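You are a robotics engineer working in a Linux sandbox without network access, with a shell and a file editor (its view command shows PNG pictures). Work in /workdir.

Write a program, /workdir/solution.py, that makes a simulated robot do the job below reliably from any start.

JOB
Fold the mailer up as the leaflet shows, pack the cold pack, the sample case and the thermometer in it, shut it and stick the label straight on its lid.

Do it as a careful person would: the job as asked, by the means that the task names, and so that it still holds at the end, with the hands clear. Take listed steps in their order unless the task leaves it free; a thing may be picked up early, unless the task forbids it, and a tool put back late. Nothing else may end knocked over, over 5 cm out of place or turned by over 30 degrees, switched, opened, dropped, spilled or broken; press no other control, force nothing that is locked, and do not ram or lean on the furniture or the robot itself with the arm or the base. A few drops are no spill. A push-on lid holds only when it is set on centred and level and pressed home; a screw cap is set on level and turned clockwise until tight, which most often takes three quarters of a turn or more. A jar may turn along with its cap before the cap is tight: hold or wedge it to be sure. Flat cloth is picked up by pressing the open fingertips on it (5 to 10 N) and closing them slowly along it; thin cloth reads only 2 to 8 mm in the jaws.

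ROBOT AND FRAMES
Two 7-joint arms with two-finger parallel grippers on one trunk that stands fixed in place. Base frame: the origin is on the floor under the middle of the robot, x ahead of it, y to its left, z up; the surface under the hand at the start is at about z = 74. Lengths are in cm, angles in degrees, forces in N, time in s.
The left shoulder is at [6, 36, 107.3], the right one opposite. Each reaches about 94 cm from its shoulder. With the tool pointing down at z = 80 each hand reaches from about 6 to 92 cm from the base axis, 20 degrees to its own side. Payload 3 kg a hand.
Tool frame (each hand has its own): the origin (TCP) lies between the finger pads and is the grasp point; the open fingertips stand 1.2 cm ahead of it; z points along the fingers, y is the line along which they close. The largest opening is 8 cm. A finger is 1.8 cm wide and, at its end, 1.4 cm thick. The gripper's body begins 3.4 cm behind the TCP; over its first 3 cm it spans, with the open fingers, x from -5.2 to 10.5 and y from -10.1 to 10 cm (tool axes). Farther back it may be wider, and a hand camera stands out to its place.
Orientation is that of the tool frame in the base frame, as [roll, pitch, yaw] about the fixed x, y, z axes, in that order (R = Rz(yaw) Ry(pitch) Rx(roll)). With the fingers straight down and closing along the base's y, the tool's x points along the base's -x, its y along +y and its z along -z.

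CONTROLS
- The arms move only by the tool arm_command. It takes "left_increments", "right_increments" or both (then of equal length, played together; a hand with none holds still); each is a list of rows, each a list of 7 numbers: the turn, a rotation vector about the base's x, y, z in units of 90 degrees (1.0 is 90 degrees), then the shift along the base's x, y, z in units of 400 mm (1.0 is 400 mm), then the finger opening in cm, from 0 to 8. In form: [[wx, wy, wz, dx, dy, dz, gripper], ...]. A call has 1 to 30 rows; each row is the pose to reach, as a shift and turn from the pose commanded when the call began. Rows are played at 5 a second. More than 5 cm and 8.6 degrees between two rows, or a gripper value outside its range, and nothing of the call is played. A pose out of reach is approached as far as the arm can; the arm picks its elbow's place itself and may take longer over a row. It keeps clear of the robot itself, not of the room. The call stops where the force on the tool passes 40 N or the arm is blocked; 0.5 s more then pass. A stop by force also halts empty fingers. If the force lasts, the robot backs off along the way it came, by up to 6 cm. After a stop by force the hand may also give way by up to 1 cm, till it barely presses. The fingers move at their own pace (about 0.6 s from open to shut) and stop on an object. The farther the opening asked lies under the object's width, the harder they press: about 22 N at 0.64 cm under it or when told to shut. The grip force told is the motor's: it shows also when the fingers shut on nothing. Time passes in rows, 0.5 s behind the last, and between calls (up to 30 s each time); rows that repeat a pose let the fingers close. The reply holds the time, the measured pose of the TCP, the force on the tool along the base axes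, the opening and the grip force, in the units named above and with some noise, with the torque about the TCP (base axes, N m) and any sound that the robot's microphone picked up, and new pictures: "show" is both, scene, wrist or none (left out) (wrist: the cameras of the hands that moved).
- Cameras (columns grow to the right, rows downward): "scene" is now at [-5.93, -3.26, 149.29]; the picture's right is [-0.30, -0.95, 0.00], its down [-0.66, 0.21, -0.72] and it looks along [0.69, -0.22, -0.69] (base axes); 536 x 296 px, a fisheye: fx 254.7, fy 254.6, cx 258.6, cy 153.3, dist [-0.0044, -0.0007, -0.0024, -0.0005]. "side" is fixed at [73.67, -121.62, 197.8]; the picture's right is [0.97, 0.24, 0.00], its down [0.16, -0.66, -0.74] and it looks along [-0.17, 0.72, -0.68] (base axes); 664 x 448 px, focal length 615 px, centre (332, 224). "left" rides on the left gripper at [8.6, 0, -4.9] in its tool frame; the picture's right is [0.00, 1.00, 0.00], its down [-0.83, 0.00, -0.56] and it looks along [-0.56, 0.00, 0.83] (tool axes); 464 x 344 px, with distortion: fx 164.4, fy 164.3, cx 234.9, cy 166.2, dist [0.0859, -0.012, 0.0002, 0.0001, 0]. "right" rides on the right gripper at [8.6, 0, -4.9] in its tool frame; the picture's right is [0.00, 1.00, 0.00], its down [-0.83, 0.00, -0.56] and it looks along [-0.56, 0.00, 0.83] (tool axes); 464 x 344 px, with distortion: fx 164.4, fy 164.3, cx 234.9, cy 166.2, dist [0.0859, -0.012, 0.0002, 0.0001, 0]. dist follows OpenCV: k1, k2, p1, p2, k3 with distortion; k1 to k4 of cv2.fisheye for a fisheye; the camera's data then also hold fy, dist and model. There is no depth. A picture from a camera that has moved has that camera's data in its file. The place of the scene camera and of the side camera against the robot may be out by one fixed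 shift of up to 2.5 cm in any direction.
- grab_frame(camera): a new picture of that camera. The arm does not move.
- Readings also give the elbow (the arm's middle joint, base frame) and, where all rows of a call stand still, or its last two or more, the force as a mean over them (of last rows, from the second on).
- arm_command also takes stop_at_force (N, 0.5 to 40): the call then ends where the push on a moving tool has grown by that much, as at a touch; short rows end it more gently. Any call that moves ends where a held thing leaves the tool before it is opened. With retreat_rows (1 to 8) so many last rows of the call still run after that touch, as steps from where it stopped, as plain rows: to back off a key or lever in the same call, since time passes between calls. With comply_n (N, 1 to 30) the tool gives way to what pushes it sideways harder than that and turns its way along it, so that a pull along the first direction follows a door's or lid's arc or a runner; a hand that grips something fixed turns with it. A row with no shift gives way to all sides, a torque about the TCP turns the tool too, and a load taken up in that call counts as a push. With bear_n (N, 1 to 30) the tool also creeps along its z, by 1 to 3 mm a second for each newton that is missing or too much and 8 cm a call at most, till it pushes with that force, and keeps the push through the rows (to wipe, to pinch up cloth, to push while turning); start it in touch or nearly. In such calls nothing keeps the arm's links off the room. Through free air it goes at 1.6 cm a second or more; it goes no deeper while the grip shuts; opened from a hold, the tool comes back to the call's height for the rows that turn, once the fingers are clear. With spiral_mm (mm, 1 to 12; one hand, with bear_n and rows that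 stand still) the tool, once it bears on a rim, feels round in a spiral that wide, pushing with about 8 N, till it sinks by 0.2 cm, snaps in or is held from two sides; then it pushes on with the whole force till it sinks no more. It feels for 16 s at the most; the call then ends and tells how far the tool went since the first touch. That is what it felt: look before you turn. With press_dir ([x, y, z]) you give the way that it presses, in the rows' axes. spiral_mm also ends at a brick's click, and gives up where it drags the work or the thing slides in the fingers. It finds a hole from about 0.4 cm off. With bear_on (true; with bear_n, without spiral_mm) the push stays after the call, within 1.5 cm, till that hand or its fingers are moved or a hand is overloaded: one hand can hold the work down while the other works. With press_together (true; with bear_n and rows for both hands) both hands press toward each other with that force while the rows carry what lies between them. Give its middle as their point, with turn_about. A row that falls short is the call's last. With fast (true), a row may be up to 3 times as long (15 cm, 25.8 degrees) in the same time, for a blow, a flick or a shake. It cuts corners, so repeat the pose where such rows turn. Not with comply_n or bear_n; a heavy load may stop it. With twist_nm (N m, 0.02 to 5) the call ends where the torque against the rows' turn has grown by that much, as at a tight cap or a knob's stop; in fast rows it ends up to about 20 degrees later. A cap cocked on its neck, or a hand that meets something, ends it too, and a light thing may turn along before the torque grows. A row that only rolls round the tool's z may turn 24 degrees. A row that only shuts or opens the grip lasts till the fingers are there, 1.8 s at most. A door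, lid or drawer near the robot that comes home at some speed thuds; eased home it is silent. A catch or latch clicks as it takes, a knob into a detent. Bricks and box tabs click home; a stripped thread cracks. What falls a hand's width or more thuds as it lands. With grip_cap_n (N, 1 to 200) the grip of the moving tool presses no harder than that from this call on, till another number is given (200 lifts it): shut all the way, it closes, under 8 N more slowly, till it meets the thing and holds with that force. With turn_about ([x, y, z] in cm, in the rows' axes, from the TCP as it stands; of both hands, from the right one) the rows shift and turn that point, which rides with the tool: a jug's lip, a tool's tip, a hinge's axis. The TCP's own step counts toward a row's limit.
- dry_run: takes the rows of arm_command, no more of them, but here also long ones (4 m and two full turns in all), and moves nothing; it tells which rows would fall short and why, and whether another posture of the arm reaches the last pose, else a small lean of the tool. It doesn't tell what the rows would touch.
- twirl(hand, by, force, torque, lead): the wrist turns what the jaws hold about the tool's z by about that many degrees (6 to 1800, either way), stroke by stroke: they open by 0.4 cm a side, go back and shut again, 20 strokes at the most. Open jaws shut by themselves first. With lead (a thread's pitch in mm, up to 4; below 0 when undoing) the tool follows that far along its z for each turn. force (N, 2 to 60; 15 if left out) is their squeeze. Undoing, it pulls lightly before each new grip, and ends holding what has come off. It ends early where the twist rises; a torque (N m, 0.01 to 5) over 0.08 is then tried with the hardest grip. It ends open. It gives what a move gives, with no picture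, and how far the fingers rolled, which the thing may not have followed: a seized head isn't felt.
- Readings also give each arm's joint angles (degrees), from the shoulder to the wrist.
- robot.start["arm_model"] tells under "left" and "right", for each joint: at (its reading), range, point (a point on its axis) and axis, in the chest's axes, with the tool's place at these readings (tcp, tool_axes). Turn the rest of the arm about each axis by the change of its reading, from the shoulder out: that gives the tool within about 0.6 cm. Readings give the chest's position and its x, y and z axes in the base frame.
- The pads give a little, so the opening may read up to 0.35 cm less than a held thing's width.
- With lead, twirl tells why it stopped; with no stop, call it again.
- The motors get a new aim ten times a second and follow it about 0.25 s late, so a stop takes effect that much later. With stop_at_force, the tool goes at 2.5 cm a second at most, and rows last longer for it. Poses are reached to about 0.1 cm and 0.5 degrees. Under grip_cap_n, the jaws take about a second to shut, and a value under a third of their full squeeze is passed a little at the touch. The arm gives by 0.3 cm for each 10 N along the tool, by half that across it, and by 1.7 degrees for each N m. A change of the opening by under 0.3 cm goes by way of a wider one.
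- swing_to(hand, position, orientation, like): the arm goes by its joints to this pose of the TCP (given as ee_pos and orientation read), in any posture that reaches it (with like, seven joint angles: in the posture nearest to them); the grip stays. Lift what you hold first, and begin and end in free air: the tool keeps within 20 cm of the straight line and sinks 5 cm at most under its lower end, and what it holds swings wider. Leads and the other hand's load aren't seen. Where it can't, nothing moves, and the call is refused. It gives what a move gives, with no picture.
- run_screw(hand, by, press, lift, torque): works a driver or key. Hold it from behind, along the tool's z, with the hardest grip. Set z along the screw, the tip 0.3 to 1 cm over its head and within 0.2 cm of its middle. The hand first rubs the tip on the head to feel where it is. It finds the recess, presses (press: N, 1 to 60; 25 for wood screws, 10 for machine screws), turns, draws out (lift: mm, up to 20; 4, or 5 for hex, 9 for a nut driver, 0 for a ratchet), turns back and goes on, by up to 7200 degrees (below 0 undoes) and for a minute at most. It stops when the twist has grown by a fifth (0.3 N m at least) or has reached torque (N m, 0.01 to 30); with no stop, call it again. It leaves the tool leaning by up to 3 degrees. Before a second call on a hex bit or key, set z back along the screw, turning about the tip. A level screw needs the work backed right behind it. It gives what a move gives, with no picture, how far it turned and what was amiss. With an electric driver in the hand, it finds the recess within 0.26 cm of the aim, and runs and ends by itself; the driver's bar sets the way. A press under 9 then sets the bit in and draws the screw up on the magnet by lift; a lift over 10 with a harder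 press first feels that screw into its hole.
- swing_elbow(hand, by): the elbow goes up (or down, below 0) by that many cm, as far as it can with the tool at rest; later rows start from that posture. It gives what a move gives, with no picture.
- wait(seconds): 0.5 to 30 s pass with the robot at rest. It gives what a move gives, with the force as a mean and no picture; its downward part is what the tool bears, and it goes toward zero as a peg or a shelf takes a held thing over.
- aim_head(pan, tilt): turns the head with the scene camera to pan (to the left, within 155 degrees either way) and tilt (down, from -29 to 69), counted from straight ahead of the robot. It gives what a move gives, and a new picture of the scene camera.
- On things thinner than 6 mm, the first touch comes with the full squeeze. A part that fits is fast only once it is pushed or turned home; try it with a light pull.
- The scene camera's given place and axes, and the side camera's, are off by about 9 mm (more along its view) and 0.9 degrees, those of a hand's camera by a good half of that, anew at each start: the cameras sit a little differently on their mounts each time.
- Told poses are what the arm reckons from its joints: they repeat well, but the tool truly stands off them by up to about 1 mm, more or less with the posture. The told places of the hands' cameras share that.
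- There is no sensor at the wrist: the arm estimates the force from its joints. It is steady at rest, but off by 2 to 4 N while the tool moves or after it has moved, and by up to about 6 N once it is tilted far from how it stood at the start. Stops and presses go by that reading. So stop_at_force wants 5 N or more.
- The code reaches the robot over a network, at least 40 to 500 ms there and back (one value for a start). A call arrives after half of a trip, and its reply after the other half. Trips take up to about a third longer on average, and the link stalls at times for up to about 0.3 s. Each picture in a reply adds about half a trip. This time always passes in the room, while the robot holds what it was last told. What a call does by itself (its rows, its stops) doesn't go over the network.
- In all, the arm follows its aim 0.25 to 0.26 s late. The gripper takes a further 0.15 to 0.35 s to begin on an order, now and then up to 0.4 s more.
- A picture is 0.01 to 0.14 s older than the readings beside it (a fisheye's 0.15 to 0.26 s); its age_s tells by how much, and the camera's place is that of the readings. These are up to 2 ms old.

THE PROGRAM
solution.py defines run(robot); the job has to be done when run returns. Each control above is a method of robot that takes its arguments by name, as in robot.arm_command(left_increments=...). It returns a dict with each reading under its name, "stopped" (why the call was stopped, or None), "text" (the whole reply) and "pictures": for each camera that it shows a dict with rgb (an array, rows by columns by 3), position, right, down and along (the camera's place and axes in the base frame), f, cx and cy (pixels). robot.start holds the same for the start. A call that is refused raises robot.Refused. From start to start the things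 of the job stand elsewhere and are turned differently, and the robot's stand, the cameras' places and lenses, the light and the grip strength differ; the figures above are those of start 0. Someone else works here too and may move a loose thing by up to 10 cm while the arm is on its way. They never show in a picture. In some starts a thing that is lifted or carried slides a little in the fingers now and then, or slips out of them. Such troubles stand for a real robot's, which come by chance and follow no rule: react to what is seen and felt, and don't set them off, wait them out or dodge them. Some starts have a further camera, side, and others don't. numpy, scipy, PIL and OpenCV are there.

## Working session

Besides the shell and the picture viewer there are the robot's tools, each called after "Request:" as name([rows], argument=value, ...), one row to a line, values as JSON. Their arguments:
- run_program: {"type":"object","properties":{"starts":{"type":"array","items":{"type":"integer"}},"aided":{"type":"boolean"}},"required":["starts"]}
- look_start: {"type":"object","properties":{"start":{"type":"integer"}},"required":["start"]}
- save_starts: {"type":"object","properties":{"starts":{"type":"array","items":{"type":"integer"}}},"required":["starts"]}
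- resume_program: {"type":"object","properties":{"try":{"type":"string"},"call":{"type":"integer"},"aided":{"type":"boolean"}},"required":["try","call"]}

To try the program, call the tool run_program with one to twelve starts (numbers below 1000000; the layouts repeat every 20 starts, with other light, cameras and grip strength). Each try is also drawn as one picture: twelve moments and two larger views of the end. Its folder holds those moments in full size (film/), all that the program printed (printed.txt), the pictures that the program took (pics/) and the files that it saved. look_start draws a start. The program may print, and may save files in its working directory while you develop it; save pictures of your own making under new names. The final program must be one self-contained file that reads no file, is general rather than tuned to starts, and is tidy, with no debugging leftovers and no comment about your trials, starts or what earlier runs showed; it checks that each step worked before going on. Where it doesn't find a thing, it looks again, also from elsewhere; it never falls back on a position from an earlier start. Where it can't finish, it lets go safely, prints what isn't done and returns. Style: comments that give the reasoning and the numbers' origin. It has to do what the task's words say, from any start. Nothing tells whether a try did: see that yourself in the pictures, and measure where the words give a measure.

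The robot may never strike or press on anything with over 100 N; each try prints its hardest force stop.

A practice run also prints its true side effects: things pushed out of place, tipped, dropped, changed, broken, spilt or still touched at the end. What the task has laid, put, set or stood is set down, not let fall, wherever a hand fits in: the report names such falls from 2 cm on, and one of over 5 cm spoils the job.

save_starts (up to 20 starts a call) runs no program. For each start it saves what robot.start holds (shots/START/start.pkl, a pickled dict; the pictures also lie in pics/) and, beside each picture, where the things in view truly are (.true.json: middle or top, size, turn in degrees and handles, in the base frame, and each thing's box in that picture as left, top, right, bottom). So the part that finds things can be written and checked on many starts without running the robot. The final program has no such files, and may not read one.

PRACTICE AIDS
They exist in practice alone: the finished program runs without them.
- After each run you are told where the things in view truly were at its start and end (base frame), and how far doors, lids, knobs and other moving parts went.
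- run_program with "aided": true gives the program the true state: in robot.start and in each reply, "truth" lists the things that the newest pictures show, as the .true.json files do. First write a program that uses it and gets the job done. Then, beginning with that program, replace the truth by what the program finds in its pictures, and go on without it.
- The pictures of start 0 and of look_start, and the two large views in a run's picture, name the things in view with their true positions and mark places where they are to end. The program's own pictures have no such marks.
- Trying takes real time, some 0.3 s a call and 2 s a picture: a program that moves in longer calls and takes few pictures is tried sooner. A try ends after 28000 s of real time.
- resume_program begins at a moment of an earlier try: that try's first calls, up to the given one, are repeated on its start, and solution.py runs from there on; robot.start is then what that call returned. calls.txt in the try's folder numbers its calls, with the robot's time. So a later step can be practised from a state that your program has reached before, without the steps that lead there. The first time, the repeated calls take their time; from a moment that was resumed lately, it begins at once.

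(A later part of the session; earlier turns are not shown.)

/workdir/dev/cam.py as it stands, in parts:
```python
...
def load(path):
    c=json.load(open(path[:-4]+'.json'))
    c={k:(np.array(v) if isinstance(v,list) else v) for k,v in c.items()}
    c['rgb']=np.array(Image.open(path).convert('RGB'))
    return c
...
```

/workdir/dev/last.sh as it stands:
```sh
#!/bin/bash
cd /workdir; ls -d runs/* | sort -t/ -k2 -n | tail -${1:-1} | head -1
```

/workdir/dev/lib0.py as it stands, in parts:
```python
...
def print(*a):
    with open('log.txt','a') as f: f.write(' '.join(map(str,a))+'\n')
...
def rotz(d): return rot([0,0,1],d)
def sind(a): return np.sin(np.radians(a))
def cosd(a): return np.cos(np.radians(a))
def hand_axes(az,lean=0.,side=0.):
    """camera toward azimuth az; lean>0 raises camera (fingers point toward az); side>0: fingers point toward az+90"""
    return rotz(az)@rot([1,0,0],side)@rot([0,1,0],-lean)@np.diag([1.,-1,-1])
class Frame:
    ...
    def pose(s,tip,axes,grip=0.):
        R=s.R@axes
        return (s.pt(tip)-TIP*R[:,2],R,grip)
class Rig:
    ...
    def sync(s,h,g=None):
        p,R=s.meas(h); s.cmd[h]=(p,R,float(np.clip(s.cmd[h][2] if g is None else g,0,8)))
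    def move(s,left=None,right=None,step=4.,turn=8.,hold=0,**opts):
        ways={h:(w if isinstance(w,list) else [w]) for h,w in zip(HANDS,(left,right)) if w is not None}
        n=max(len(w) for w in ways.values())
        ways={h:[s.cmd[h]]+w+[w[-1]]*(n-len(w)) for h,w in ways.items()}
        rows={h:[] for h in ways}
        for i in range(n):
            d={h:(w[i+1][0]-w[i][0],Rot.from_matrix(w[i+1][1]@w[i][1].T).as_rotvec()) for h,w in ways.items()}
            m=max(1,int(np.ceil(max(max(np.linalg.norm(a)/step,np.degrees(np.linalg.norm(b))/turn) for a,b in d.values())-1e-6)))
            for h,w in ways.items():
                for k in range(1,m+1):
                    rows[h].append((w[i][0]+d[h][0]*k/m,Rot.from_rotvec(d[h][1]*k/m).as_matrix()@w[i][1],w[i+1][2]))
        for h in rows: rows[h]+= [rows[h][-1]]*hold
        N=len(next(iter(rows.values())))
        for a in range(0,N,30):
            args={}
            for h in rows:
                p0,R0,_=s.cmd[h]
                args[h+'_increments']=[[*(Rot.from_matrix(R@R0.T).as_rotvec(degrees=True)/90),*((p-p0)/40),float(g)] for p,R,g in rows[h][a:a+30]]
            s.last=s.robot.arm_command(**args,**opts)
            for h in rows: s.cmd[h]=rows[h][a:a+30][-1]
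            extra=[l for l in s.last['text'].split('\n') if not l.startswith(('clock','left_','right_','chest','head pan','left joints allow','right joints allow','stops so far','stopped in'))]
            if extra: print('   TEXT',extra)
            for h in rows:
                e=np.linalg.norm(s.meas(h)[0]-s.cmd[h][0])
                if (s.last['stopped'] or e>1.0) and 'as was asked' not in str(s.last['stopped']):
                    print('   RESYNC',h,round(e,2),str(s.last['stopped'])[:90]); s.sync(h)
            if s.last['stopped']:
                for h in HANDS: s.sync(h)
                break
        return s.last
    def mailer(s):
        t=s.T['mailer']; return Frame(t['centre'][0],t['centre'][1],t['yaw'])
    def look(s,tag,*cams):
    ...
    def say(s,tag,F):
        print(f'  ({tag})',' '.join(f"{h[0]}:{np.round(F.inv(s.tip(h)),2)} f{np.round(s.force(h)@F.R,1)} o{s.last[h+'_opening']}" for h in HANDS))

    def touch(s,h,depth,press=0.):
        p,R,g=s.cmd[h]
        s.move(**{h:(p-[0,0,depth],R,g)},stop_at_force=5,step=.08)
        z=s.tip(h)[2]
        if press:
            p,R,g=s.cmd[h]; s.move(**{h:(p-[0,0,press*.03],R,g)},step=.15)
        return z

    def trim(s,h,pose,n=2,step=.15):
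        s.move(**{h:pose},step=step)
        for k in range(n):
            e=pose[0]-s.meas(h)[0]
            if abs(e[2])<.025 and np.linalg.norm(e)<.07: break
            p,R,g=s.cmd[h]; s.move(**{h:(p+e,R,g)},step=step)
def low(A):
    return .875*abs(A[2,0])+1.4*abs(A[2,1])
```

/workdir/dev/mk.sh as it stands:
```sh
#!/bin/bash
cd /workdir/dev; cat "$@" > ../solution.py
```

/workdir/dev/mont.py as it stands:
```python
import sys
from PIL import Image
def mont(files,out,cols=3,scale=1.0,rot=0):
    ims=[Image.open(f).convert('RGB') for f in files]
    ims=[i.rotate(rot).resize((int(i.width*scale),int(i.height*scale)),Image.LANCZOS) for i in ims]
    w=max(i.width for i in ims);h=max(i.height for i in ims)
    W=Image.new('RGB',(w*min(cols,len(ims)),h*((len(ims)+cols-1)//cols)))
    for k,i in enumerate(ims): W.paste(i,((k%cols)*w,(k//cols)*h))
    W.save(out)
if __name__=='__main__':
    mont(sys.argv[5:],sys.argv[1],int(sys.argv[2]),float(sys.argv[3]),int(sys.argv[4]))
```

```bash
cd /workdir; python3 -c "
import json
t=json.load(open('shots/18/pics/000_scene.true.json'))
print(json.dumps(t)[:5000])
"; ls shots/18/pics
```

```text
{"time_s": 0.0, "things": [{"name": "mailer", "centre": [39.9, 3.3, 74.1], "size": [20.6, 12.8, 0.3], "yaw": -88.0, "tilt": 0, "foot_top_z": [74.0, 74.3], "box": [215, 198, 278, 234]}, {"name": "cold pack", "centre": [38.3, 47.2, 74.9], "size": [5.0, 9.0, 1.8], "yaw": 113.0, "tilt": 0, "foot_top_z": [74.0, 75.8], "box": [120, 201, 136, 227]}, {"name": "mailer inside", "top": [40.3, 3.3, 74.3], "size": [16.2, 10.1], "yaw": -88.0}, {"name": "sample case", "centre": [56.4, 30.2, 75.0], "size": [5.2, 10.0, 2.0], "yaw": 134.0, "tilt": 0, "foot_top_z": [74.0, 76.0], "box": [167, 166, 191, 189]}, {"name": "thermometer", "centre": [36.6, 33.5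, 74.8], "size": [3.2, 7.0, 1.6], "yaw": 62.0, "tilt": 0, "foot_top_z": [74.0, 75.6], "box": [150, 210, 171, 231]}, {"name": "label", "centre": [60.3, -27.2, 81.5], "size": [7.0, 9.5, 0.0], "yaw": -114.0, "tilt": 0, "foot_top_z": [81.4, 81.6], "box": [315, 147, 337, 169]}, {"name": "mailer leaflet", "centre": [83.6, -1.7, 87.3], "size": [42.0, 19.3, 26.5], "yaw": -92.0, "tilt": 0, "foot_top_z": [74.0, 100.5], "box": [208, 76, 312, 148]}, {"name": "mailer right lid wing", "centre": [59.4, -7.4, 74.1], "handles": [[60.9, -9.6, 74.1]], "moves": "turns", "axis": [-1.0, -0.04, 0.0], "pivot": [59.0, -5.1, 74.1], "now": 0.0, "shut_open": [90.0, 0.0], "box": [268, 162, 283, 185]}, {"name": "mailer tuck flap", "centre": [67.8, 4.5, 74.1], "handles": [[69.8, 4.6, 74.1]], "moves": "turns", "axis": [0.04, -1.0, 0.0], "pivot": [65.0, 4.4, 74.1], "now": -0.0, "shut_open": [90.0, 0.0], "box": [223, 152, 266, 162]}, {"name": "mailer lid", "centre": [58.8, 4.1, 74.1], "moves": "turns", "axis": [0.04, -1.0, 0.0], "pivot": [52.6, 3.8, 74.1], "now": 0.0, "shut_open": [90.0, 0.0], "box": [221, 161, 270, 187]}, {"name": "mailer right back ear", "centre": [49.8, -9.1, 74.1], "handles": [[49.5, -11.5, 74.1]], "moves": "turns", "axis": [-1.0, -0.04, 0.0], "pivot": [49.9, -6.3, 74.1], "now": 0.0, "shut_open": [90.0, 0.0], "box": [273, 186, 290, 199]}, {"name": "mailer back wall", "centre": [49.5, 3.7, 74.1], "moves": "turns", "axis": [0.04, -1.0, 0.0], "pivot": [46.3, 3.6, 74.1], "now": -0.0, "shut_open": [90.0, 0.0], "box": [218, 184, 274, 201]}, {"name": "mailer left lid wing", "centre": [58.5, 15.6, 74.1], "handles": [[59.7, 18.0, 74.1]], "moves": "turns", "axis": [1.0, 0.04, 0.0], "pivot": [58.3, 13.3, 74.1], "now": 0.0, "shut_open": [90.0, 0.0], "box": [208, 164, 222, 187]}, {"name": "label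 feeder", "centre": [63.5, -28.6, 77.7], "size": [12.0, 11.8, 7.5], "yaw": -114.0, "tilt": 0, "foot_top_z": [74.0, 81.5], "box": [309, 139, 346, 178]}, {"name": "mailer left inner wall", "centre": [39.0, 23.7, 74.1], "handles": [[38.9, 26.0, 74.1]], "moves": "turns", "axis": [1.0, 0.04, 0.0], "pivot": [39.2, 20.6, 74.1], "now": 0.0, "shut_open": [90.0, 0.0], "box": [176, 201, 200, 233]}, {"name": "mailer right outer wall", "centre": [40.5, -10.2, 74.1], "moves": "turns", "axis": [-1.0, -0.04, 0.0], "pivot": [40.3, -7.0, 74.1], "now": 0.0, "shut_open": [90.0, 0.0], "box": [275, 197, 299, 231]}]}
000_left.json
000_left.png
000_left.true.json
000_right.json
000_right.png
000_right.true.json
000_scene.json
000_scene.png
000_scene.true.json
000_side.json
000_side.png
000_side.true.json
```

```bash
cd /workdir; python3 dev/mont.py /tmp/a.png 3 1.2 180 runs/003_start7/pics/00{1,2,3,5,6,7}_right.png
```

```text
(no output)
```

View /tmp/a.png

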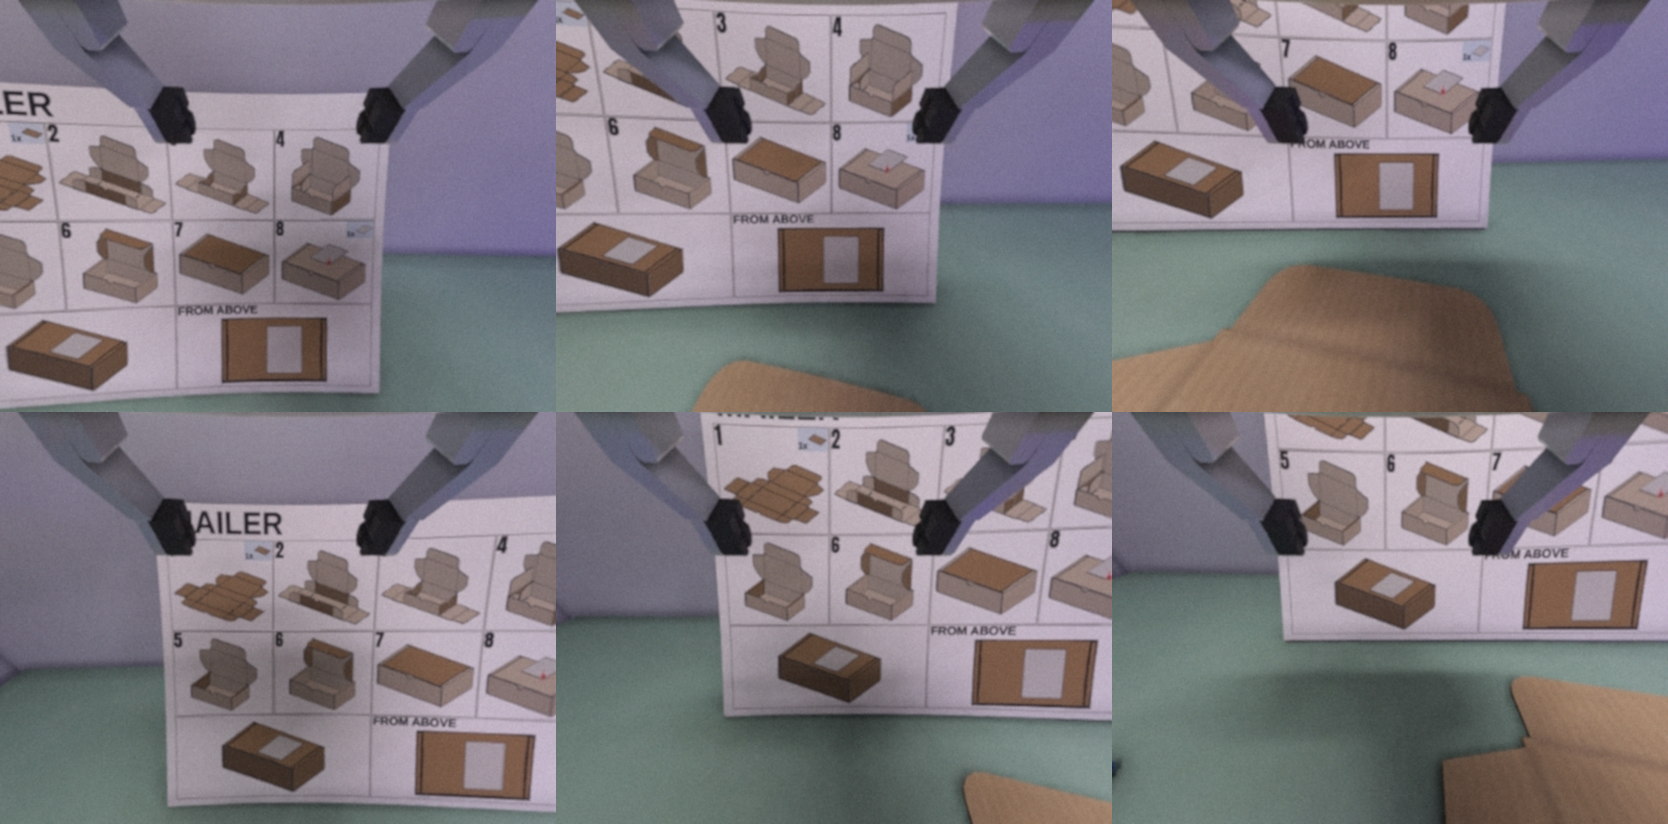

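```bash
cd /workdir
python3 -c "
import pickle
s=pickle.load(open('shots/18/start.pkl','rb'))
print(s.keys())
import json
print(json.dumps(s['arm_model']))
print(s['text'][-900:])
"
```

```text
dict_keys(['stopped', 'text', 'clock', 'left_ee_pos', 'left_orientation', 'left_contact_force', 'left_torque', 'left_opening', 'left_grip_force', 'left_joint angles', 'left_elbow', 'right_ee_pos', 'right_orientation', 'right_contact_force', 'right_torque', 'right_opening', 'right_grip_force', 'right_joint angles', 'right_elbow', 'chest position', 'chest axes', 'head pan, tilt', 'pictures', 'arm_model'])
{"left": {"at": [-8.33, -37.77, 1.89, 156.63, 1.35, 61.11, -7.44], "range": [[-164.0, 164.0], [-99.0, 99.0], [-164.0, 164.0], [6.0, 174.0], [-164.0, 164.0], [-33.0, 179.0], [-209.0, 119.0]], "point": [[6.0, 36.0, 0.0], [6.0, 36.0, 0.0], [-13.15, 33.19, 24.98], [-6.66, 33.87, 30.03], [30.65, 38.57, 18.71], [30.65, 38.57, 18.71], [39.38, 39.72, 8.02]], "axis": [[0.0, 0.0, -1.0], [-0.1449, 0.9894, 0.0], [0.606, 0.0888, -0.7905], [-0.119, 0.9927, 0.0202], [-0.8683, -0.1139, 0.4828], [-0.1303, 0.9915, -0.0004], [-0.0004, 0.0003, 1.0]], "slides": [false, false, false, false, false, false, false], "tcp": [39.39, 39.72, -1.98], "tool_axes": [[-1.0, -0.0008, -0.0004], [-0.0008, 1.0, -0.0003], [0.0004, -0.0003, -1.0]]}, "right": {"at": [23.87, 27.81, 4.82, 94.0, -2.65, 58.36, 29.53], "range": [[-164.0, 164.0], [-99.0, 99.0], [-164.0, 164.0], [6.0, 174.0], [-164.0, 164.0], [-33.0, 179.0], [-209.0, 119.0]], "point": [[6.0, -36.0, 0.0], [6.0, -36.0, 0.0], [19.48, -30.03, 27.95], [25.85, -26.46, 24.12], [58.23, -8.55, 10.95], [58.23, -8.55, 10.95], [65.88, -4.22, 0.24]], "axis": [[0.0, 0.0, 1.0], [-0.4047, 0.9145, 0.0], [0.4266, 0.1888, 0.8845], [-0.4712, 0.8811, 0.0392], [0.7403, 0.4193, -0.5254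], [-0.4929, 0.8701, -0.0001], [-0.0007, -0.0005, -1.0]], "slides": [false, false, false, false, false, false, false], "tcp": [65.88, -4.23, -9.76], "tool_axes": [[-1.0, 0.0001, 0.0007], [0.0001, 1.0, -0.0005], [-0.0007, -0.0005, -1.0]]}}
clock: 0.0
left_ee_pos: [39.41, 39.7, 105.31]
left_orientation: [-180.0, 0.0, 180.0]
left_contact_force: [0.0, 0.0, 0.0]
left_torque: [0.0, 0.0, 0.0]
left_opening: 7.99
left_grip_force: 0.0
left_joint angles: [-8.3, -37.8, 1.9, 156.6, 1.3, 61.1, -7.4]
left_elbow: [-6.7, 33.9, 137.31]
right_ee_pos: [65.89, -4.25, 97.55]
right_orientation: [180.0, 0.0, 180.0]
right_contact_force: [0.0, 0.0, 0.0]
right_torque: [0.0, 0.0, 0.0]
right_opening: 7.99
right_grip_force: 0.1
right_joint angles: [23.9, 27.8, 4.8, 94.0, -2.6, 58.4, 29.5]
right_elbow: [25.8, -26.5, 131.4]
chest position: [0.01, 0.01, 107.31]
chest axes: [[1.0, -0.0002, 0.0], [0.0002, 1.0, 0.0], [0.0, 0.0, 1.0]]
head pan, tilt: [-0.8, 45.7]
```

```bash
cd /workdir/dev; cat > arm.py <<'E'
import numpy as np, pickle
from scipy.spatial.transform import Rotation as Rot
from scipy.optimize import least_squares
AM=pickle.load(open('/workdir/shots/18/start.pkl','rb'))['arm_model']
CH=np.array([0,0,107.3])
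def _R(a,t):
    K=np.array([[0,-a[2],a[1]],[a[2],0,-a[0]],[-a[1],a[0],0]]); return np.eye(3)+np.sin(t)*K+(1-np.cos(t))*K@K
def fk(h,q):
    m=AM[h]; R=np.eye(3); t=CH.copy(); pts=[]
    for i in range(7):
        p=np.array(m['point'][i]); pts.append(R@p+t)
        Ri=_R(m['axis'][i],np.radians(q[i]-m['at'][i])); t=t+R@(p-Ri@p); R=R@Ri
    return R@m['tcp']+t,R@np.array(m['tool_axes']).T,np.array(pts)
HOME={'left':[25,0,0,125,0,55,25],'right':[25,0,0,125,0,55,25]}
def ik(h,pose,q0=None):
    rg=np.array(AM[h]['range']); q0=np.clip(np.array(HOME[h] if q0 is None else q0,float),rg[:,0]+.1,rg[:,1]-.1)
    def f(q):
        p,R,_=fk(h,q); return np.r_[p-pose[0],Rot.from_matrix(R@pose[1].T).as_rotvec(degrees=True)*.2,(q-q0)*.001,q[2]*.001]
    r=least_squares(f,q0,bounds=(rg[:,0],rg[:,1]),max_nfev=60)
    return r.x,np.linalg.norm(r.fun[:6])
def best(h,pose):
    o=[ik(h,pose,[25,10,0,110,0,55,a]) for a in(-170,-80,10,100)]
    return min(o,key=lambda x:round(x[1],1)*1000+abs(x[0][2])+abs(x[0][4])*.3)
def margin(h,q):
    rg=np.array(AM[h]['range']); m=np.minimum(q-rg[:,0],rg[:,1]-q); m[3]=min(m[3],q[3]-27); return m.min(),int(m.argmin())+1
E
cat > /tmp/t.py <<'E'
import sys; sys.path.insert(0,'/workdir/dev')
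from arm import *
import lib0
from lib0 import hand_axes,Frame
import json,glob
for x0 in (35,45,52):
  F=Frame(x0,0,-90)
  for h,tip,A in [('right',[5,19,13],hand_axes(0,0,-35)),('right',[5,19,13],hand_axes(0,0,-20)),('right',[5,-11,0],hand_axes(0,0,20)),('left',[-7,22,0],hand_axes(180,-20,0)),('left',[-7,22,0],hand_axes(90,0,0))]:
    q,e=best(h,F.pose(tip,A)); print(x0,h,tip,np.round(q),round(e,2),margin(h,q))
for s in range(20):
    T={t['name']:t for t in json.load(open(f'/workdir/shots/{s}/pics/000_side.true.json'))['things']}
    T.update({t['name']:t for t in json.load(open(f'/workdir/shots/{s}/pics/000_scene.true.json'))['things']})
    print(s,*[(n[:6],*np.round(T[n]['centre'][:2]).astype(int).tolist(),int(T[n]['yaw'])) for n in('mailer','cold pack','sample case','thermometer','label feeder','mailer leaflet') if n in T])
E
python3 /tmp/t.py | tr -d "'"
```

```text
35 right [5, 19, 13] [ 25.  37.   3.  92.  14.  83. -68.] 0.0 (np.float64(61.90048028847105), 2)
35 right [5, 19, 13] [ 28.  28.   2. 107.  10.  63. -66.] 0.0 (np.float64(67.32952738872198), 4)
35 right [5, -11, 0] [  45.   21.   11.  151. -100.   20.   63.] 0.0 (np.float64(22.661527636229522), 4)
35 left [-7, 22, 0] [  28.   38.    1.  118.   51.   22. -108.] 0.0 (np.float64(54.533204737924514), 6)
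35 left [-7, 22, 0] [  32.   38.   -2.  117.    3.   25. -153.] 0.0 (np.float64(56.31718072548125), 7)
45 right [5, 19, 13] [ 22.  58.   3.  56.  11.  99. -67.] 0.0 (np.float64(28.869487303738673), 4)
45 right [5, 19, 13] [ 25.  43.   1.  81.   8.  75. -68.] 0.0 (np.float64(53.70250622844618), 4)
45 right [5, -11, 0] [ 79.  33. -10. 146.  71. -15. -90.] 0.01 (np.float64(18.47050311603551), 6)
45 left [-7, 22, 0] [  25.   48.   -2.   98.   40.   32. -100.] 0.0 (np.float64(51.21090732712785), 2)
45 left [-7, 22, 0] [  27.   49.   -2.   94.    3.   37. -156.] 0.0 (np.float64(50.0007225162878), 2)
52 right [5, 19, 13] [ 17.  74.  14.  27.   0. 104. -65.] 1.91 (np.float64(-0.226693786355181), 4)
52 right [5, 19, 13] [ 22.  61.   1.  49.   7.  89. -68.] 0.0 (np.float64(22.38607284815282), 4)
52 right [5, -11, 0] [ 34.  28.   2. 136. -94.  13.  38.] 0.0 (np.float64(37.912376346640826), 4)
52 left [-7, 22, 0] [ 22.  57.  -2.  80.  33.  40. -94.] 0.0 (np.float64(41.53472402602613), 2)
52 left [-7, 22, 0] [  24.   60.   -2.   73.    2.   47. -158.] 0.0 (np.float64(39.22593786114187), 2)
0 (mailer, 50, 4, 162) (cold p, 60, 40, -135) (sample, 46, 45, -59) (thermo, 54, 23, 170)
1 (mailer, 40, -2, -118) (cold p, 60, 34, 33) (sample, 40, 28, -10) (thermo, 44, 44, 95) (label , 54, -36, -114) (mailer, 85, 0, -90)
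2 (mailer, 53, -2, -90) (cold p, 57, 34, 95) (sample, 69, 26, -29) (thermo, 68, 41, 145) (label , 63, -32, -124)
3 (mailer, 53, -7, 91) (cold p, 58, 27, -149) (sample, 40, 41, -103) (thermo, 39, 21, -99) (mailer, 77, 5, -88)
4 (mailer, 38, -4, -112) (cold p, 61, 26, -154) (sample, 43, 44, 91) (thermo, 42, 27, 145) (label , 61, -37, -80)
5 (mailer, 37, -1, -85) (cold p, 48, 36, -144) (sample, 34, 32, -101) (thermo, 58, 29, -161)
6 (mailer, 52, -4, -109) (cold p, 64, 28, -93) (sample, 44, 35, -151) (thermo, 54, 38, -82) (label , 67, -35, -110)
7 (mailer, 34, -4, -101) (cold p, 56, 30, 17) (sample, 29, 49, -103) (thermo, 27, 38, 59) (mailer, 80, 0, -90)
8 (mailer, 38, -4, -78) (cold p, 34, 32, 127) (sample, 51, 38, -67) (thermo, 44, 47, -26) (label , 63, -27, -61) (mailer, 85, 2, -90)
9 (mailer, 52, -3, -85) (cold p, 74, 22, -68) (sample, 62, 32, -71) (thermo, 43, 40, -149)
10 (mailer, 38, -3, -74) (cold p, 55, 37, 100) (sample, 38, 40, 101) (thermo, 56, 26, -95)
11 (mailer, 38, 6, -60) (cold p, 44, 33, 166) (sample, 35, 39, -167) (thermo, 26, 40, -44) (mailer, 80, 0, -90)
12 (mailer, 39, 4, -113) (cold p, 48, 34, 38) (sample, 39, 44, 85) (thermo, 50, 47, 38)
13 (mailer, 44, 6, -85) (cold p, 42, 36, 172) (sample, 30, 25, 161) (thermo, 53, 39, -133)
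14 (mailer, 48, 1, -91) (cold p, 53, 35, -168) (sample, 60, 22, -105) (thermo, 62, 43, 110)
15 (mailer, 43, 4, -105) (cold p, 60, 37, 39) (sample, 65, 24, -110) (thermo, 42, 34, -122) (label , 51, -34, -84)
16 (mailer, 38, -1, -99) (cold p, 47, 39, 95) (sample, 30, 34, 149) (thermo, 28, 22, 90)
17 (mailer, 48, -1, -70) (cold p, 68, 25, 178) (sample, 54, 25, 3) (thermo, 58, 44, -56)
18 (mailer, 40, 3, -88) (cold p, 38, 47, 113) (sample, 56, 30, 134) (thermo, 37, 34, 62) (label , 64, -29, -114) (mailer, 84, -2, -92)
19 (mailer, 50, 7, -84) (cold p, 71, 38, -28) (sample, 60, 30, 37) (thermo, 45, 44, -53) (label , 66, -24, -95)
```

```bash
cd /workdir/dev; cat > e4.py <<'E'
def front_wall(g,F,peak=100):
    AL=hand_axes(180,-20,0); AR=hand_axes(0,-25,0); U=4.
    g.move(left=[F.pose([-20,0,20],hand_axes(180),8),F.pose([-5,4.6,low(AL)+.9],AL,8)],right=[F.pose([15,-5,20],hand_axes(0)),F.pose([U,-14.4,low(AR)+.6],AR)])
    z0=g.touch('right',1.2)-74; print('z0',z0,low(AR))
    g.move(right=F.pose([U,-14.4,z0+.3],AR))
    g.touch('left',1.2,25); g.say('hold',F)
    def P(th,D):
        if th<=90:
            v=-6.4-6.15*cosd(th)-.15*sind(th)+D*np.interp(th,[0,25,60],[1,1.2,0]); z=z0+.04+6.15*sind(th)-1.2*th/90
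        else:
            r=5.0; v=-6.4-r*cosd(th)-.15*sind(th); z=.15+r*sind(th)-.15*cosd(th)+low(AR)
        return F.pose([U,v-1.4,z],AR)
    for k in range(3):
        D=.7 if k==0 else .5
        g.trim('right',F.pose([U,-14.4,z0+.04],AR))
        g.move(right=P(0,D),step=.1);g.say('edge',F)
        g.move(right=[P(t,D) for t in np.arange(5,36,5)],step=1); g.look('stroke','right'); F=g.mailer()
        if g.T['mailer front wall']['now']>20: break
        g.move(right=[F.pose([U,-14.6,3.5],AR),F.pose([U,-14.4,z0+.4],AR)])
    g.move(right=[P(t,D) for t in np.arange(40,peak+1,5)],step=1)
    g.move(right=[P(t,0) for t in (90,70,50)]+[F.pose([U,-14,5],AR),F.pose([U,-14,8],AR)]); g.look('rest','right')
def run(robot):
    g=Rig(robot); F=g.mailer()
    front_wall(g,F,110); F=g.mailer(); U=4
    def P(th,psi,o=0,r=3.6,dz=0):
        return F.pose([U,6.4-12.8*cosd(th)+r*sind(psi),.15+12.8*sind(th)+r*cosd(psi)-dz],hand_axes(0,-10,-psi),o)
    g.move(right=[P(0,-20,5,9),P(0,-20,5)]); g.move(right=P(0,-20),hold=4); g.say('pinch',F); g.look('pinch','right')
    AL=hand_axes(180,-20,0)
    g.move(left=[F.pose([-5,4.6,3],AL,8),F.pose([-7,19,3],AL,8),F.pose([-7,19,low(AL)+.8],AL,8)])
    g.touch('left',1.2,15); g.say('hold2',F)
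    psi=lambda t:np.interp(t,[0,30,80,137],[-20,0,0,30]); dz=lambda t:np.interp(t,[0,60,80,110,137],[0,0,.2,.2,.1])
    a=0
    for b in (30,60,80,100,120,130,138,144):
        g.move(right=[P(t,psi(t),dz=dz(t)) for t in np.linspace(a,b,int(abs(b-a)/5)+2)[1:]],hold=2); g.say(f'at{b}',F); g.look(f'at{b}','right','side'); a=b
        if b==80: g.move(left=[F.pose([-7,19,3],AL,8),F.pose([-28,19,15],AL,8)])
    for b in (110,80,40,0):
        g.move(right=[P(t,psi(t)) for t in np.linspace(a,b,int(abs(b-a)/5)+2)[1:]],hold=2); g.say(f'at{b}',F); g.look(f'at{b}','right','side'); a=b
    g.move(right=P(0,-20,8),hold=4); g.move(right=P(0,-20,8,12)); g.look('end','right','side')
E
./mk.sh lib0.py e4.py
```

```text
(no output)
```

Request:
run_program(starts=[18], aided=true)

```text
start 18: the program ran to its end; ended at 89 s after 73 calls; force stops 1, the hardest at 40 N; side effects: none; picture: runs/015_start18/film.png
truly, at the start (base frame, cm): mailer middle [39.9, 3.3, 74.1], turned -88.0 degrees; cold pack middle [38.3, 47.2, 74.9], turned 113.0 degrees; mailer inside top [40.3, 3.3, 74.3], turned -88.0 degrees; sample case middle [56.4, 30.2, 75.0], turned 134.0 degrees; thermometer middle [36.6, 33.5, 74.8], turned 62.0 degrees; label middle [60.3, -27.2, 81.5], turned -114.0 degrees; mailer leaflet middle [83.6, -1.7, 87.3], turned -92.0 degrees; mailer right lid wing middle [59.4, -7.4, 74.1], turned to 0.0 degrees (shut 90.0, open 0.0); mailer tuck flap middle [67.8, 4.5, 74.1], turned to -0.0 degrees (shut 90.0, open 0.0); mailer lid middle [58.8, 4.1, 74.1], turned to 0.0 degrees (shut 90.0, open 0.0); mailer right back ear middle [49.8, -9.1, 74.1], turned to 0.0 degrees (shut 90.0, open 0.0); mailer back wall middle [49.5, 3.7, 74.1],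 turned to -0.0 degrees (shut 90.0, open 0.0); mailer left lid wing middle [58.5, 15.6, 74.1], turned to 0.0 degrees (shut 90.0, open 0.0); label feeder middle [63.5, -28.6, 77.7], turned -114.0 degrees; mailer left inner wall middle [39.0, 23.7, 74.1], turned to 0.0 degrees (shut 90.0, open 0.0); mailer right outer wall middle [40.5, -10.2, 74.1], turned to 0.0 degrees (shut 90.0, open 0.0)
truly, at the end (base frame, cm): mailer middle [41.4, 3.6, 74.2], turned -85.0 degrees; cold pack middle [38.3, 47.2, 74.9], turned 113.0 degrees; mailer inside top [41.8, 3.6, 74.3], turned -85.0 degrees; sample case middle [56.4, 30.2, 75.0], turned 134.0 degrees; thermometer middle [36.6, 33.5, 74.8], turned 62.0 degrees; label middle [60.3, -27.2, 81.5], turned -114.0 degrees; mailer front wall middle [31.9, 2.7, 74.2], turned to 0.9 degrees (shut 90.0, open 0.0); mailer right front ear middle [33.2, -10.1, 74.2], turned to 0.0 degrees (shut 90.0, open 0.0); mailer right outer wall middle [42.6, -9.9, 74.2], turned to 0.0 degrees (shut 90.0, open 0.0); mailer right wall top middle [42.9, -13.4, 74.2], turned to -0.0 degrees (shut 90.0, open 0.0); mailer left front ear middle [30.9, 15.5, 74.2], turned to 0.0 degrees (shut 90.0, open 0.0); mailer left lid wing middle [59.4, 16.7, 74.2], turned to 0.1 degrees (shut 90.0, open 0.0); mailer right inner wall middle [43.2, -16.8, 74.2], turned to -0.0 degrees (shut 90.0, open 0.0); mailer left outer wall middle [40.2, 17.0, 74.2], turned to 0.0 degrees (shut 90.0, open 0.0); mailer left back ear middle [49.7, 17.2, 74.2], turned to 0.1 degrees (shut 90.0, open 0.0); mailer back wall middle [51.0, 4.4, 74.2], turned to -0.0 degrees (shut 90.0, open 0.0)
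truly, parts that move: mailer right lid wing turns from 90 (shut) to 0 (open) degrees: 0 at the start, 0 to 0 on the way, 0 at the end; mailer tuck flap turns from 90 (shut) to 0 (open) degrees: -0 at the start, -0 to -0 on the way, 0 at the end; mailer lid turns from 90 (shut) to 0 (open) degrees: 0 at the start, 0 to 0 on the way, 0 at the end; mailer right back ear turns from 90 (shut) to 0 (open) degrees: 0 at the start, 0 to 0 on the way, 0 at the end; mailer back wall turns from 90 (shut) to 0 (open) degrees: -0 at the start, -0 to -0 on the way, -0 at the end; mailer left lid wing turns from 90 (shut) to 0 (open) degrees: 0 at the start, 0 to 0.1 on the way, 0.1 at the end; mailer left inner wall turns from 90 (shut) to 0 (open) degrees: 0 at the start, 0 to 0 on the way, -0 at the end; mailer right outer wall turns from 90 (shut) to 0 (open) degrees: 0 at the start, 0 to 0 on the way, 0 at the end
```

```bash
cd /workdir; cat $(dev/last.sh)/log.txt
```

```text
z0 0.3933174411866389 0.36979097902311203
  (hold) l:[-5.01  4.52  0.61] f[-1.1 -4.4 22.3] o7.99 r:[  3.97 -14.4    0.69] f[-0.3  1.1 -0.6] o0.0
   RESYNC right 0.35 stopped in row 12 (left hand): the force on the tool passed its limit at 40 N (the reading
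  (edge) l:[-5.04  4.63  0.64] f[-0.8 -1.5  3.3] o7.99 r:[  4.14 -13.57   0.44] f[-0.8  1.2 -1.1] o0.0
[stroke] t=20.3 M [40.5, 3.4, 74.1] -87.0 0 FW=1
  (edge) l:[-4.94  4.23  0.64] f[-1.  -1.1  5.2] o7.99 r:[  4.   -13.51   0.41] f[-0.3 -1.9  0. ] o0.0
[stroke] t=28.1 M [40.9, 3.4, 74.1] -86.0 0 FW=1
  (edge) l:[-4.9   3.92  0.64] f[-0.6  0.3  5.1] o7.99 r:[  3.97 -13.53   0.41] f[ 0.4 -0.7 -1.8] o0.0
[stroke] t=35.0 M [41.4, 3.5, 74.1] -85.0 0 FW=1
[rest] t=42.0 M [41.4, 3.6, 74.1] -85.0 0 FW=1
  (pinch) l:[-4.65  3.46  0.64] f[ 0.8 -0.6  4.6] o7.99 r:[ 4.   -7.62  3.47] f[-0.9  0.5 -0.2] o0.0
[pinch] t=46.3 M [41.4, 3.5, 74.1] -85.0 0 FW=1
  (hold2) l:[-6.93 19.07  0.6 ] f[-1.4 -3.3 12. ] o7.99 r:[ 4.01 -7.66  3.48] f[-0.8  0.8 -0.6] o0.0
  (at30) l:[-6.93 19.08  0.6 ] f[-0.5 -3.3 11.7] o7.99 r:[ 3.96 -4.69 10.15] f[0.8 1.8 0. ] o0.0
[at30] t=54.7 M [41.4, 3.5, 74.2] -85.0 0 FW=1
  (at60) l:[-6.93 19.09  0.6 ] f[-0.5 -3.2 11.2] o7.99 r:[ 4.06 -0.   14.85] f[0.3 0.6 0.5] o0.0
[at60] t=57.6 M [41.4, 3.5, 74.2] -85.0 0 FW=1
  (at80) l:[-6.92 19.09  0.6 ] f[ 0.  -3.2 11.2] o7.99 r:[ 4.01  4.18 16.19] f[-0.6  0.7 -0.3] o0.0
[at80] t=60.0 M [41.4, 3.5, 74.2] -85.0 0 
  (at100) l:[-27.97  19.05  14.95] f[0.4 0.1 3.4] o7.99 r:[ 4.01  9.29 16.15] f[-0.3  1.5  0. ] o0.0
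[at100] t=65.3 M [41.4, 3.6, 74.2] -85.0 0 
  (at120) l:[-27.96  19.06  14.95] f[ 0.4 -1.2  1.8] o7.99 r:[ 3.99 14.09 14.42] f[0.1 2.1 0. ] o0.0
[at120] t=67.6 M [41.4, 3.6, 74.2] -85.0 0 
  (at130) l:[-27.95  19.06  14.95] f[-0.4 -0.5  1.5] o7.99 r:[ 4.04 16.2  13.06] f[-1.   1.5  0.3] o0.0
[at130] t=69.5 M [41.4, 3.6, 74.2] -85.0 0 
  (at138) l:[-27.95  19.06  14.95] f[ 0.4 -0.8  0.9] o7.99 r:[ 4.01 17.75 11.7 ] f[-2.5  2.   0.5] o0.0
[at138] t=71.3 M [41.4, 3.6, 74.2] -85.0 0 
  (at144) l:[-27.96  19.05  14.96] f[ 0.3 -1.3  1. ] o7.99 r:[ 4.   18.57 10.71] f[-2.5  2.5  0.9] o0.0
[at144] t=73.0 M [41.4, 3.6, 74.2] -85.0 0 
  (at110) l:[-27.96  19.02  14.98] f[0.6 0.2 2. ] o7.99 r:[ 4.   11.75 15.61] f[0.1 1.8 1.2] o0.0
[at110] t=75.7 M [41.4, 3.6, 74.2] -85.0 0 
  (at80) l:[-27.95  19.01  14.98] f[-0.3 -0.3  1.5] o7.99 r:[ 4.05  4.22 16.34] f[-0.6  0.3 -0.7] o0.0
[at80] t=78.4 M [41.4, 3.6, 74.2] -85.0 0 FW=1
  (at40) l:[-27.97  19.03  14.98] f[ 0.5 -0.5  1.4] o7.99 r:[ 4.06 -3.36 11.98] f[-1.   1.2 -0.3] o0.0
[at40] t=81.6 M [41.4, 3.6, 74.2] -85.0 0 FW=1
  (at0) l:[-27.97  19.03  14.98] f[-0.  -1.5  0.2] o7.99 r:[ 4.01 -7.64  3.54] f[-0.8  0.6 -0.8] o0.0
[at0] t=84.7 M [41.4, 3.6, 74.2] -85.0 0 FW=1
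[end] t=88.8 M [41.4, 3.6, 74.2] -85.0 0 FW=1
```

```bash
cd /workdir; head -c 2500 $(dev/last.sh)/calls.txt; cat $(dev/last.sh)/printed.txt | head
```

```text
1 4.7 s arm_command
2 7.4 s arm_command
3 8.2 s arm_command
4 10.9 s arm_command
5 12.5 s arm_command
6 13.6 s arm_command
7 14.3 s arm_command
8 15.2 s arm_command
9 18.3 s arm_command
10 20.3 s arm_command
11 20.4 s grab_frame
12 21.4 s arm_command
13 22.6 s arm_command
14 23.4 s arm_command
15 26.0 s arm_command
16 28.1 s arm_command
17 28.2 s grab_frame
18 29.2 s arm_command
19 30.4 s arm_command
20 33.0 s arm_command
21 35.0 s arm_command
22 35.1 s grab_frame
23 36.2 s arm_command
24 40.4 s arm_command
25 42.0 s arm_command
26 42.2 s grab_frame
27 44.1 s arm_command
28 46.3 s arm_command
29 46.5 s grab_frame
30 48.3 s arm_command
31 50.7 s arm_command
32 51.9 s arm_command
33 54.7 s arm_command
34 55.0 s grab_frame
35 55.2 s grab_frame
36 57.6 s arm_command
37 57.7 s grab_frame
38 57.9 s grab_frame
39 60.0 s arm_command
40 60.1 s grab_frame
41 60.2 s grab_frame
42 63.3 s arm_command
43 65.3 s arm_command
44 65.4 s grab_frame
45 65.5 s grab_frame
46 67.6 s arm_command
47 67.7 s grab_frame
48 67.9 s grab_frame
49 69.5 s arm_command
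50 69.6 s grab_frame
51 69.8 s grab_frame
52 71.3 s arm_command
53 71.3 s grab_frame
54 71.5 s grab_frame
55 73.0 s arm_command
56 73.1 s grab_frame
57 73.2 s grab_frame
58 75.7 s arm_command
59 75.8 s grab_frame
60 76.0 s grab_frame
61 78.4 s arm_command
62 78.5 s grab_frame
63 78.7 s grab_frame
64 81.6 s arm_command
65 81.7 s grab_frame
66 81.8 s grab_frame
67 84.7 s arm_command
68 84.8 s grab_frame
69 85.0 s grab_frame
70 87.5 s arm_command
71 88.8 s arm_command
72 88.9 s grab_frame
73 89.0 s grab_frame
```

```bash
cd /workdir/dev; sed -i "s/str(s.last\['stopped'\])\[:90\]/str(s.last['stopped'])[:260]/" lib0.py; cat > e5.py <<'E'
def run(robot):
    g=Rig(robot); F=g.mailer()
    A=hand_axes(180,0,0)
    g.move(left=[F.pose([-20,0,20],A,8),F.pose([0,4.6,.9],A,8)],right=[F.pose([35,5,20],hand_axes(0))])
    for press in (6,14):
        z=g.touch('left',1.2,press); g.say(f'hold{press}',F); print(z)
        for d,st in (([0,3,0],.15),([0,-3,0],.6),([3,0,0],.15),([-3,0,0],.6)):
            p,R,o=g.cmd['left']
            g.move(left=(p+F.R@d,R,o),step=st,hold=2); g.say(f'slid{d}{st}',F); g.look('s','left')
        for a in (15,-15):
            p,R,o=g.cmd['left']
            g.move(left=(p,rotz(a)@R,o),turn=4,hold=2); g.say(f'turn{a}',F); g.look('s','left')
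        g.move(left=F.pose([0,4.6,.9],A,8))
    z=g.touch('left',1.2)
    for d,st in (([0,3,0],.6),([0,-3,0],1.5)):
        p,R,o=g.cmd['left']
        g.move(left=(p+F.R@d,R,o),step=st,hold=2,bear_n=8); g.sync('left'); g.say(f'bear{d}{st}',F); g.look('s','left')
    print(g.last['text'])
E
./mk.sh lib0.py e5.py
```

```text
(no output)
```

Request:
run_program(starts=[18], aided=true)

```text
start 18: the program ran to its end; ended at 57 s after 36 calls; force stops 2, the hardest at 40 N; side effects: send box is still touched; send box back is still touched; picture: runs/016_start18/film.png
truly, at the start (base frame, cm): mailer middle [39.9, 3.3, 74.1], turned -88.0 degrees; cold pack middle [38.3, 47.2, 74.9], turned 113.0 degrees; mailer inside top [40.3, 3.3, 74.3], turned -88.0 degrees; sample case middle [56.4, 30.2, 75.0], turned 134.0 degrees; thermometer middle [36.6, 33.5, 74.8], turned 62.0 degrees; label middle [60.3, -27.2, 81.5], turned -114.0 degrees; mailer leaflet middle [83.6, -1.7, 87.3], turned -92.0 degrees; mailer right lid wing middle [59.4, -7.4, 74.1], turned to 0.0 degrees (shut 90.0, open 0.0); mailer tuck flap middle [67.8, 4.5, 74.1], turned to -0.0 degrees (shut 90.0, open 0.0); mailer lid middle [58.8, 4.1, 74.1], turned to 0.0 degrees (shut 90.0, open 0.0); mailer right back ear middle [49.8, -9.1, 74.1], turned to 0.0 degrees (shut 90.0, open 0.0); mailer back wall middle [49.5, 3.7, 74.1], turned to -0.0 degrees (shut 90.0, open 0.0); mailer left lid wing middle [58.5, 15.6, 74.1], turned to 0.0 degrees (shut 90.0, open 0.0); label feeder middle [63.5, -28.6, 77.7], turned -114.0 degrees; mailer left inner wall middle [39.0, 23.7, 74.1], turned to 0.0 degrees (shut 90.0, open 0.0); mailer right outer wall middle [40.5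, -10.2, 74.1], turned to 0.0 degrees (shut 90.0, open 0.0)
truly, at the end (base frame, cm): mailer middle [40.7, 2.4, 74.1], turned -87.0 degrees; cold pack middle [38.3, 47.2, 74.9], turned 113.0 degrees; mailer inside top [41.1, 2.5, 74.3], turned -87.0 degrees; sample case middle [56.4, 30.2, 75.0], turned 134.0 degrees; thermometer middle [36.6, 33.5, 74.8], turned 62.0 degrees; label middle [60.3, -27.2, 81.5], turned -114.0 degrees; mailer back wall middle [50.3, 3.0, 74.1], turned to 0.0 degrees (shut 90.0, open 0.0); mailer front wall middle [31.2, 1.9, 74.2], turned to 0.1 degrees (shut 90.0, open 0.0); mailer left outer wall middle [40.0, 15.9, 74.2], turned to 0.0 degrees (shut 90.0, open 0.0); mailer left back ear middle [49.4, 15.8, 74.2], turned to 0.1 degrees (shut 90.0, open 0.0); mailer right outer wall middle [41.5, -11.0, 74.2], turned to 0.1 degrees (shut 90.0, open 0.0); mailer right back ear middle [50.9, -9.9, 74.2], turned to 0.1 degrees (shut 90.0, open 0.0); mailer left wall top middle [39.8, 19.4, 74.2], turned to 0.0 degrees (shut 90.0, open 0.0); mailer lid middle [59.6, 3.5, 74.1], turned to 0.0 degrees (shut 90.0, open 0.0); mailer left front ear middle [30.6, 14.7, 74.2], turned to 0.0 degrees (shut 90.0, open 0.0); mailer right wall top middle [41.7, -14.5, 74.2], turned to 0.0 degrees (shut 90.0, open 0.0)
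truly, parts that move: mailer right lid wing turns from 90 (shut) to 0 (open) degrees: 0 at the start, 0 to 0.1 on the way, 0.1 at the end; mailer tuck flap turns from 90 (shut) to 0 (open) degrees: -0 at the start, -0 to -0 on the way, -0 at the end; mailer lid turns from 90 (shut) to 0 (open) degrees: 0 at the start, 0 to 0 on the way, 0 at the end; mailer right back ear turns from 90 (shut) to 0 (open) degrees: 0 at the start, 0 to 0.1 on the way, 0.1 at the end; mailer back wall turns from 90 (shut) to 0 (open) degrees: -0 at the start, -0 to -0 on the way, 0 at the end; mailer left lid wing turns from 90 (shut) to 0 (open) degrees: 0 at the start, 0 to 0.1 on the way, 0.1 at the end; mailer left inner wall turns from 90 (shut) to 0 (open) degrees: 0 at the start, 0 to 0 on the way, 0 at the end; mailer right outer wall turns from 90 (shut) to 0 (open) degrees: 0 at the start, 0 to 0.1 on the way, 0.1 at the end
```

```bash
cd /workdir; cat $(dev/last.sh)/log.txt | sed 's/ r:\[.*//' | cut -c1-330
```

```text
  (hold6) l:[0.04 4.58 0.33] f[-0.8 -1.7  5.6] o7.99
74.34
  (slid[0, 3, 0]0.15) l:[0.01 7.55 0.33] f[ 1.1 -3.9  8.8] o7.99
[s] t=13.3 M [41.2, 3.3, 74.1] -87.0 0 
  (slid[0, -3, 0]0.6) l:[-0.02  4.58  0.34] f[-1.   2.   7.6] o7.99
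[s] t=15.5 M [40.4, 3.1, 74.1] -87.0 0 
  (slid[3, 0, 0]0.15) l:[2.93 4.56 0.32] f[-3.1 -1.2  9.2] o7.99
[s] t=20.7 M [40.5, 1.3, 74.1] -87.0 0 
  (slid[-3, 0, 0]0.6) l:[0.09 4.58 0.33] f[ 3.  -1.9  8. ] o7.99
[s] t=22.8 M [40.6, 2.7, 74.1] -87.0 0 
  (turn15) l:[-0.02  4.62  0.32] f[-0.  -1.4  8.7] o7.99
[s] t=24.8 M [40.6, 2.8, 74.1] -87.0 0 
  (turn-15) l:[-0.01  4.6   0.32] f[ 0.5 -0.1  8.4] o7.99
[s] t=26.8 M [40.7, 2.8, 74.1] -87.0 0 
  (hold14) l:[-0.06  4.64  0.35] f[-2.6 -3.2 11.7] o7.99
74.36
  (slid[0, 3, 0]0.15) l:[-0.02  7.56  0.32] f[ 2.2 -4.9 13. ] o7.96
[s] t=36.7 M [42.2, 2.8, 74.1] -87.0 0 
   RESYNC left 0.48 stopped in row 7 (left hand): the force on the tool passed its limit at 40 N (the readings are from after the stop); the commanded pose is now the measured one
  (slid[0, -3, 0]0.6) l:[-0.12  4.9   0.34] f[ 0.9 -0.6  1.4] o7.99
[s] t=38.8 M [41.1, 2.7, 74.1] -87.0 0 
  (slid[3, 0, 0]0.15) l:[2.92 4.91 0.38] f[ 0.2 -0.2  1.2] o7.99
[s] t=43.9 M [41.1, 2.6, 74.1] -87.0 0 
  (slid[-3, 0, 0]0.6) l:[-0.04  4.88  0.36] f[ 1.4 -1.7  0.8] o7.99
[s] t=46.0 M [41.1, 2.6, 74.1] -87.0 0 
  (turn15) l:[-0.06  4.91  0.35] f[ 0.6 -1.1  1.4] o7.99
[s] t=48.0 M [41.1, 2.6, 74.1] -87.0 0 
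  (turn-15) l:[-0.06  4.91  0.36] f[ 1.  -0.1  1.1] o7.99
[s] t=50.0 M [41.1, 2.6, 74.1] -87.0 0 
   RESYNC left 1.36 stopped in row 5 (left hand): the force on the tool passed its limit at 40 N (the readings are from after the stop); the commanded pose is now the measured one
  (bear[0, 3, 0]0.6) l:[0.1  6.23 0.35] f[ 0.4 -1.3  2.4] o7.99
[s] t=55.1 M [41.5, 2.5, 74.1] -87.0 0 
  (bear[0, -3, 0]1.5) l:[0.09 3.3  0.33] f[0.4 1.7 8.6] o7.99
[s] t=56.6 M [40.7, 2.4, 74.1] -87.0 0 
clock: 56.6
left_ee_pos: [43.2, 3.33, 75.53]
left_orientation: [-180.0, 0.1, 92.3]
left_contact_force: [1.7, -0.3, 8.6]
left_mean force: [1.49, -0.19, 8.8]
left_torque: [0.27, 0.05, -0.07]
left_opening: 7.99
left_grip_force: 0.0
left_joint angles: [33.6, 29.1, 6.0, 135.5, -10.5, 15.8, -38.7]
left_elbow: [24.29, 22.79, 130.89]
right_ee_pos: [46.05, -31.44, 95.21]
right_orientation: [179.8, -0.1, -88.0]
right_contact_force: [1.5, -0.3, 0.3]
right_mean force: [1.38, -0.26, 0.35]
right_torque: [0.04, 0.34, -0.11]
right_opening: 0.0
right_grip_force: 23.3
right_joint angles: [7.1, -13.7, -0.6, 153.5, -0.3, 40.4, -85.2]
right_elbow: [6.49, -36.0, 140.0]
left joints allow a turn about the tool's z of: [210.0, -210.0]
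chest position: [0.0, 0.01, 107.31]
chest axes: [[1.0, 0.0, 0.0001], [0.0, 1.0, 0.0], [-0.0001, 0.0, 1.0]]
head pan, tilt: [-0.8, 45.7]
stops so far: 2, the hardest at 40 N
```

```bash
cd /workdir/dev
python3 - <<'E'
s=open('e4.py').read()
s=s.replace("AL=hand_axes(180,-20,0); AR=hand_axes(0,-25,0); U=4.","AL=hand_axes(-90,40,0); AR=hand_axes(0,-25,0); U=3.")
s=s.replace("left=[F.pose([-20,0,20],hand_axes(180),8),F.pose([-5,4.6,low(AL)+.9],AL,8)]","left=[F.pose([-20,0,20],hand_axes(-90),8),F.pose([-2,2,low(AL)+.9],AL,8)]")
s=s.replace("D=.7 if","D=.6 if").replace("g.move(right=[P(t,D) for t in np.arange(5,36,5)],step=1)","g.move(right=[P(t,D) for t in (12,24,36)])")
s=s.replace("g.move(left=[F.pose([-5,4.6,3],AL,8),F.pose([-7,19,3],AL,8),","g.move(left=[F.pose([-2,2,3],hand_axes(-90,40,0),8),F.pose([-7,19,3],AL,8),")
s=s.replace("    front_wall(g,F,110); F=g.mailer(); U=4\n","    front_wall(g,F,110); F=g.mailer(); U=4\n    if g.T['mailer front wall']['now']<20: return\n")
open('e4.py','w').write(s)
E
./mk.sh lib0.py e4.py
```

```text
(no output)
```

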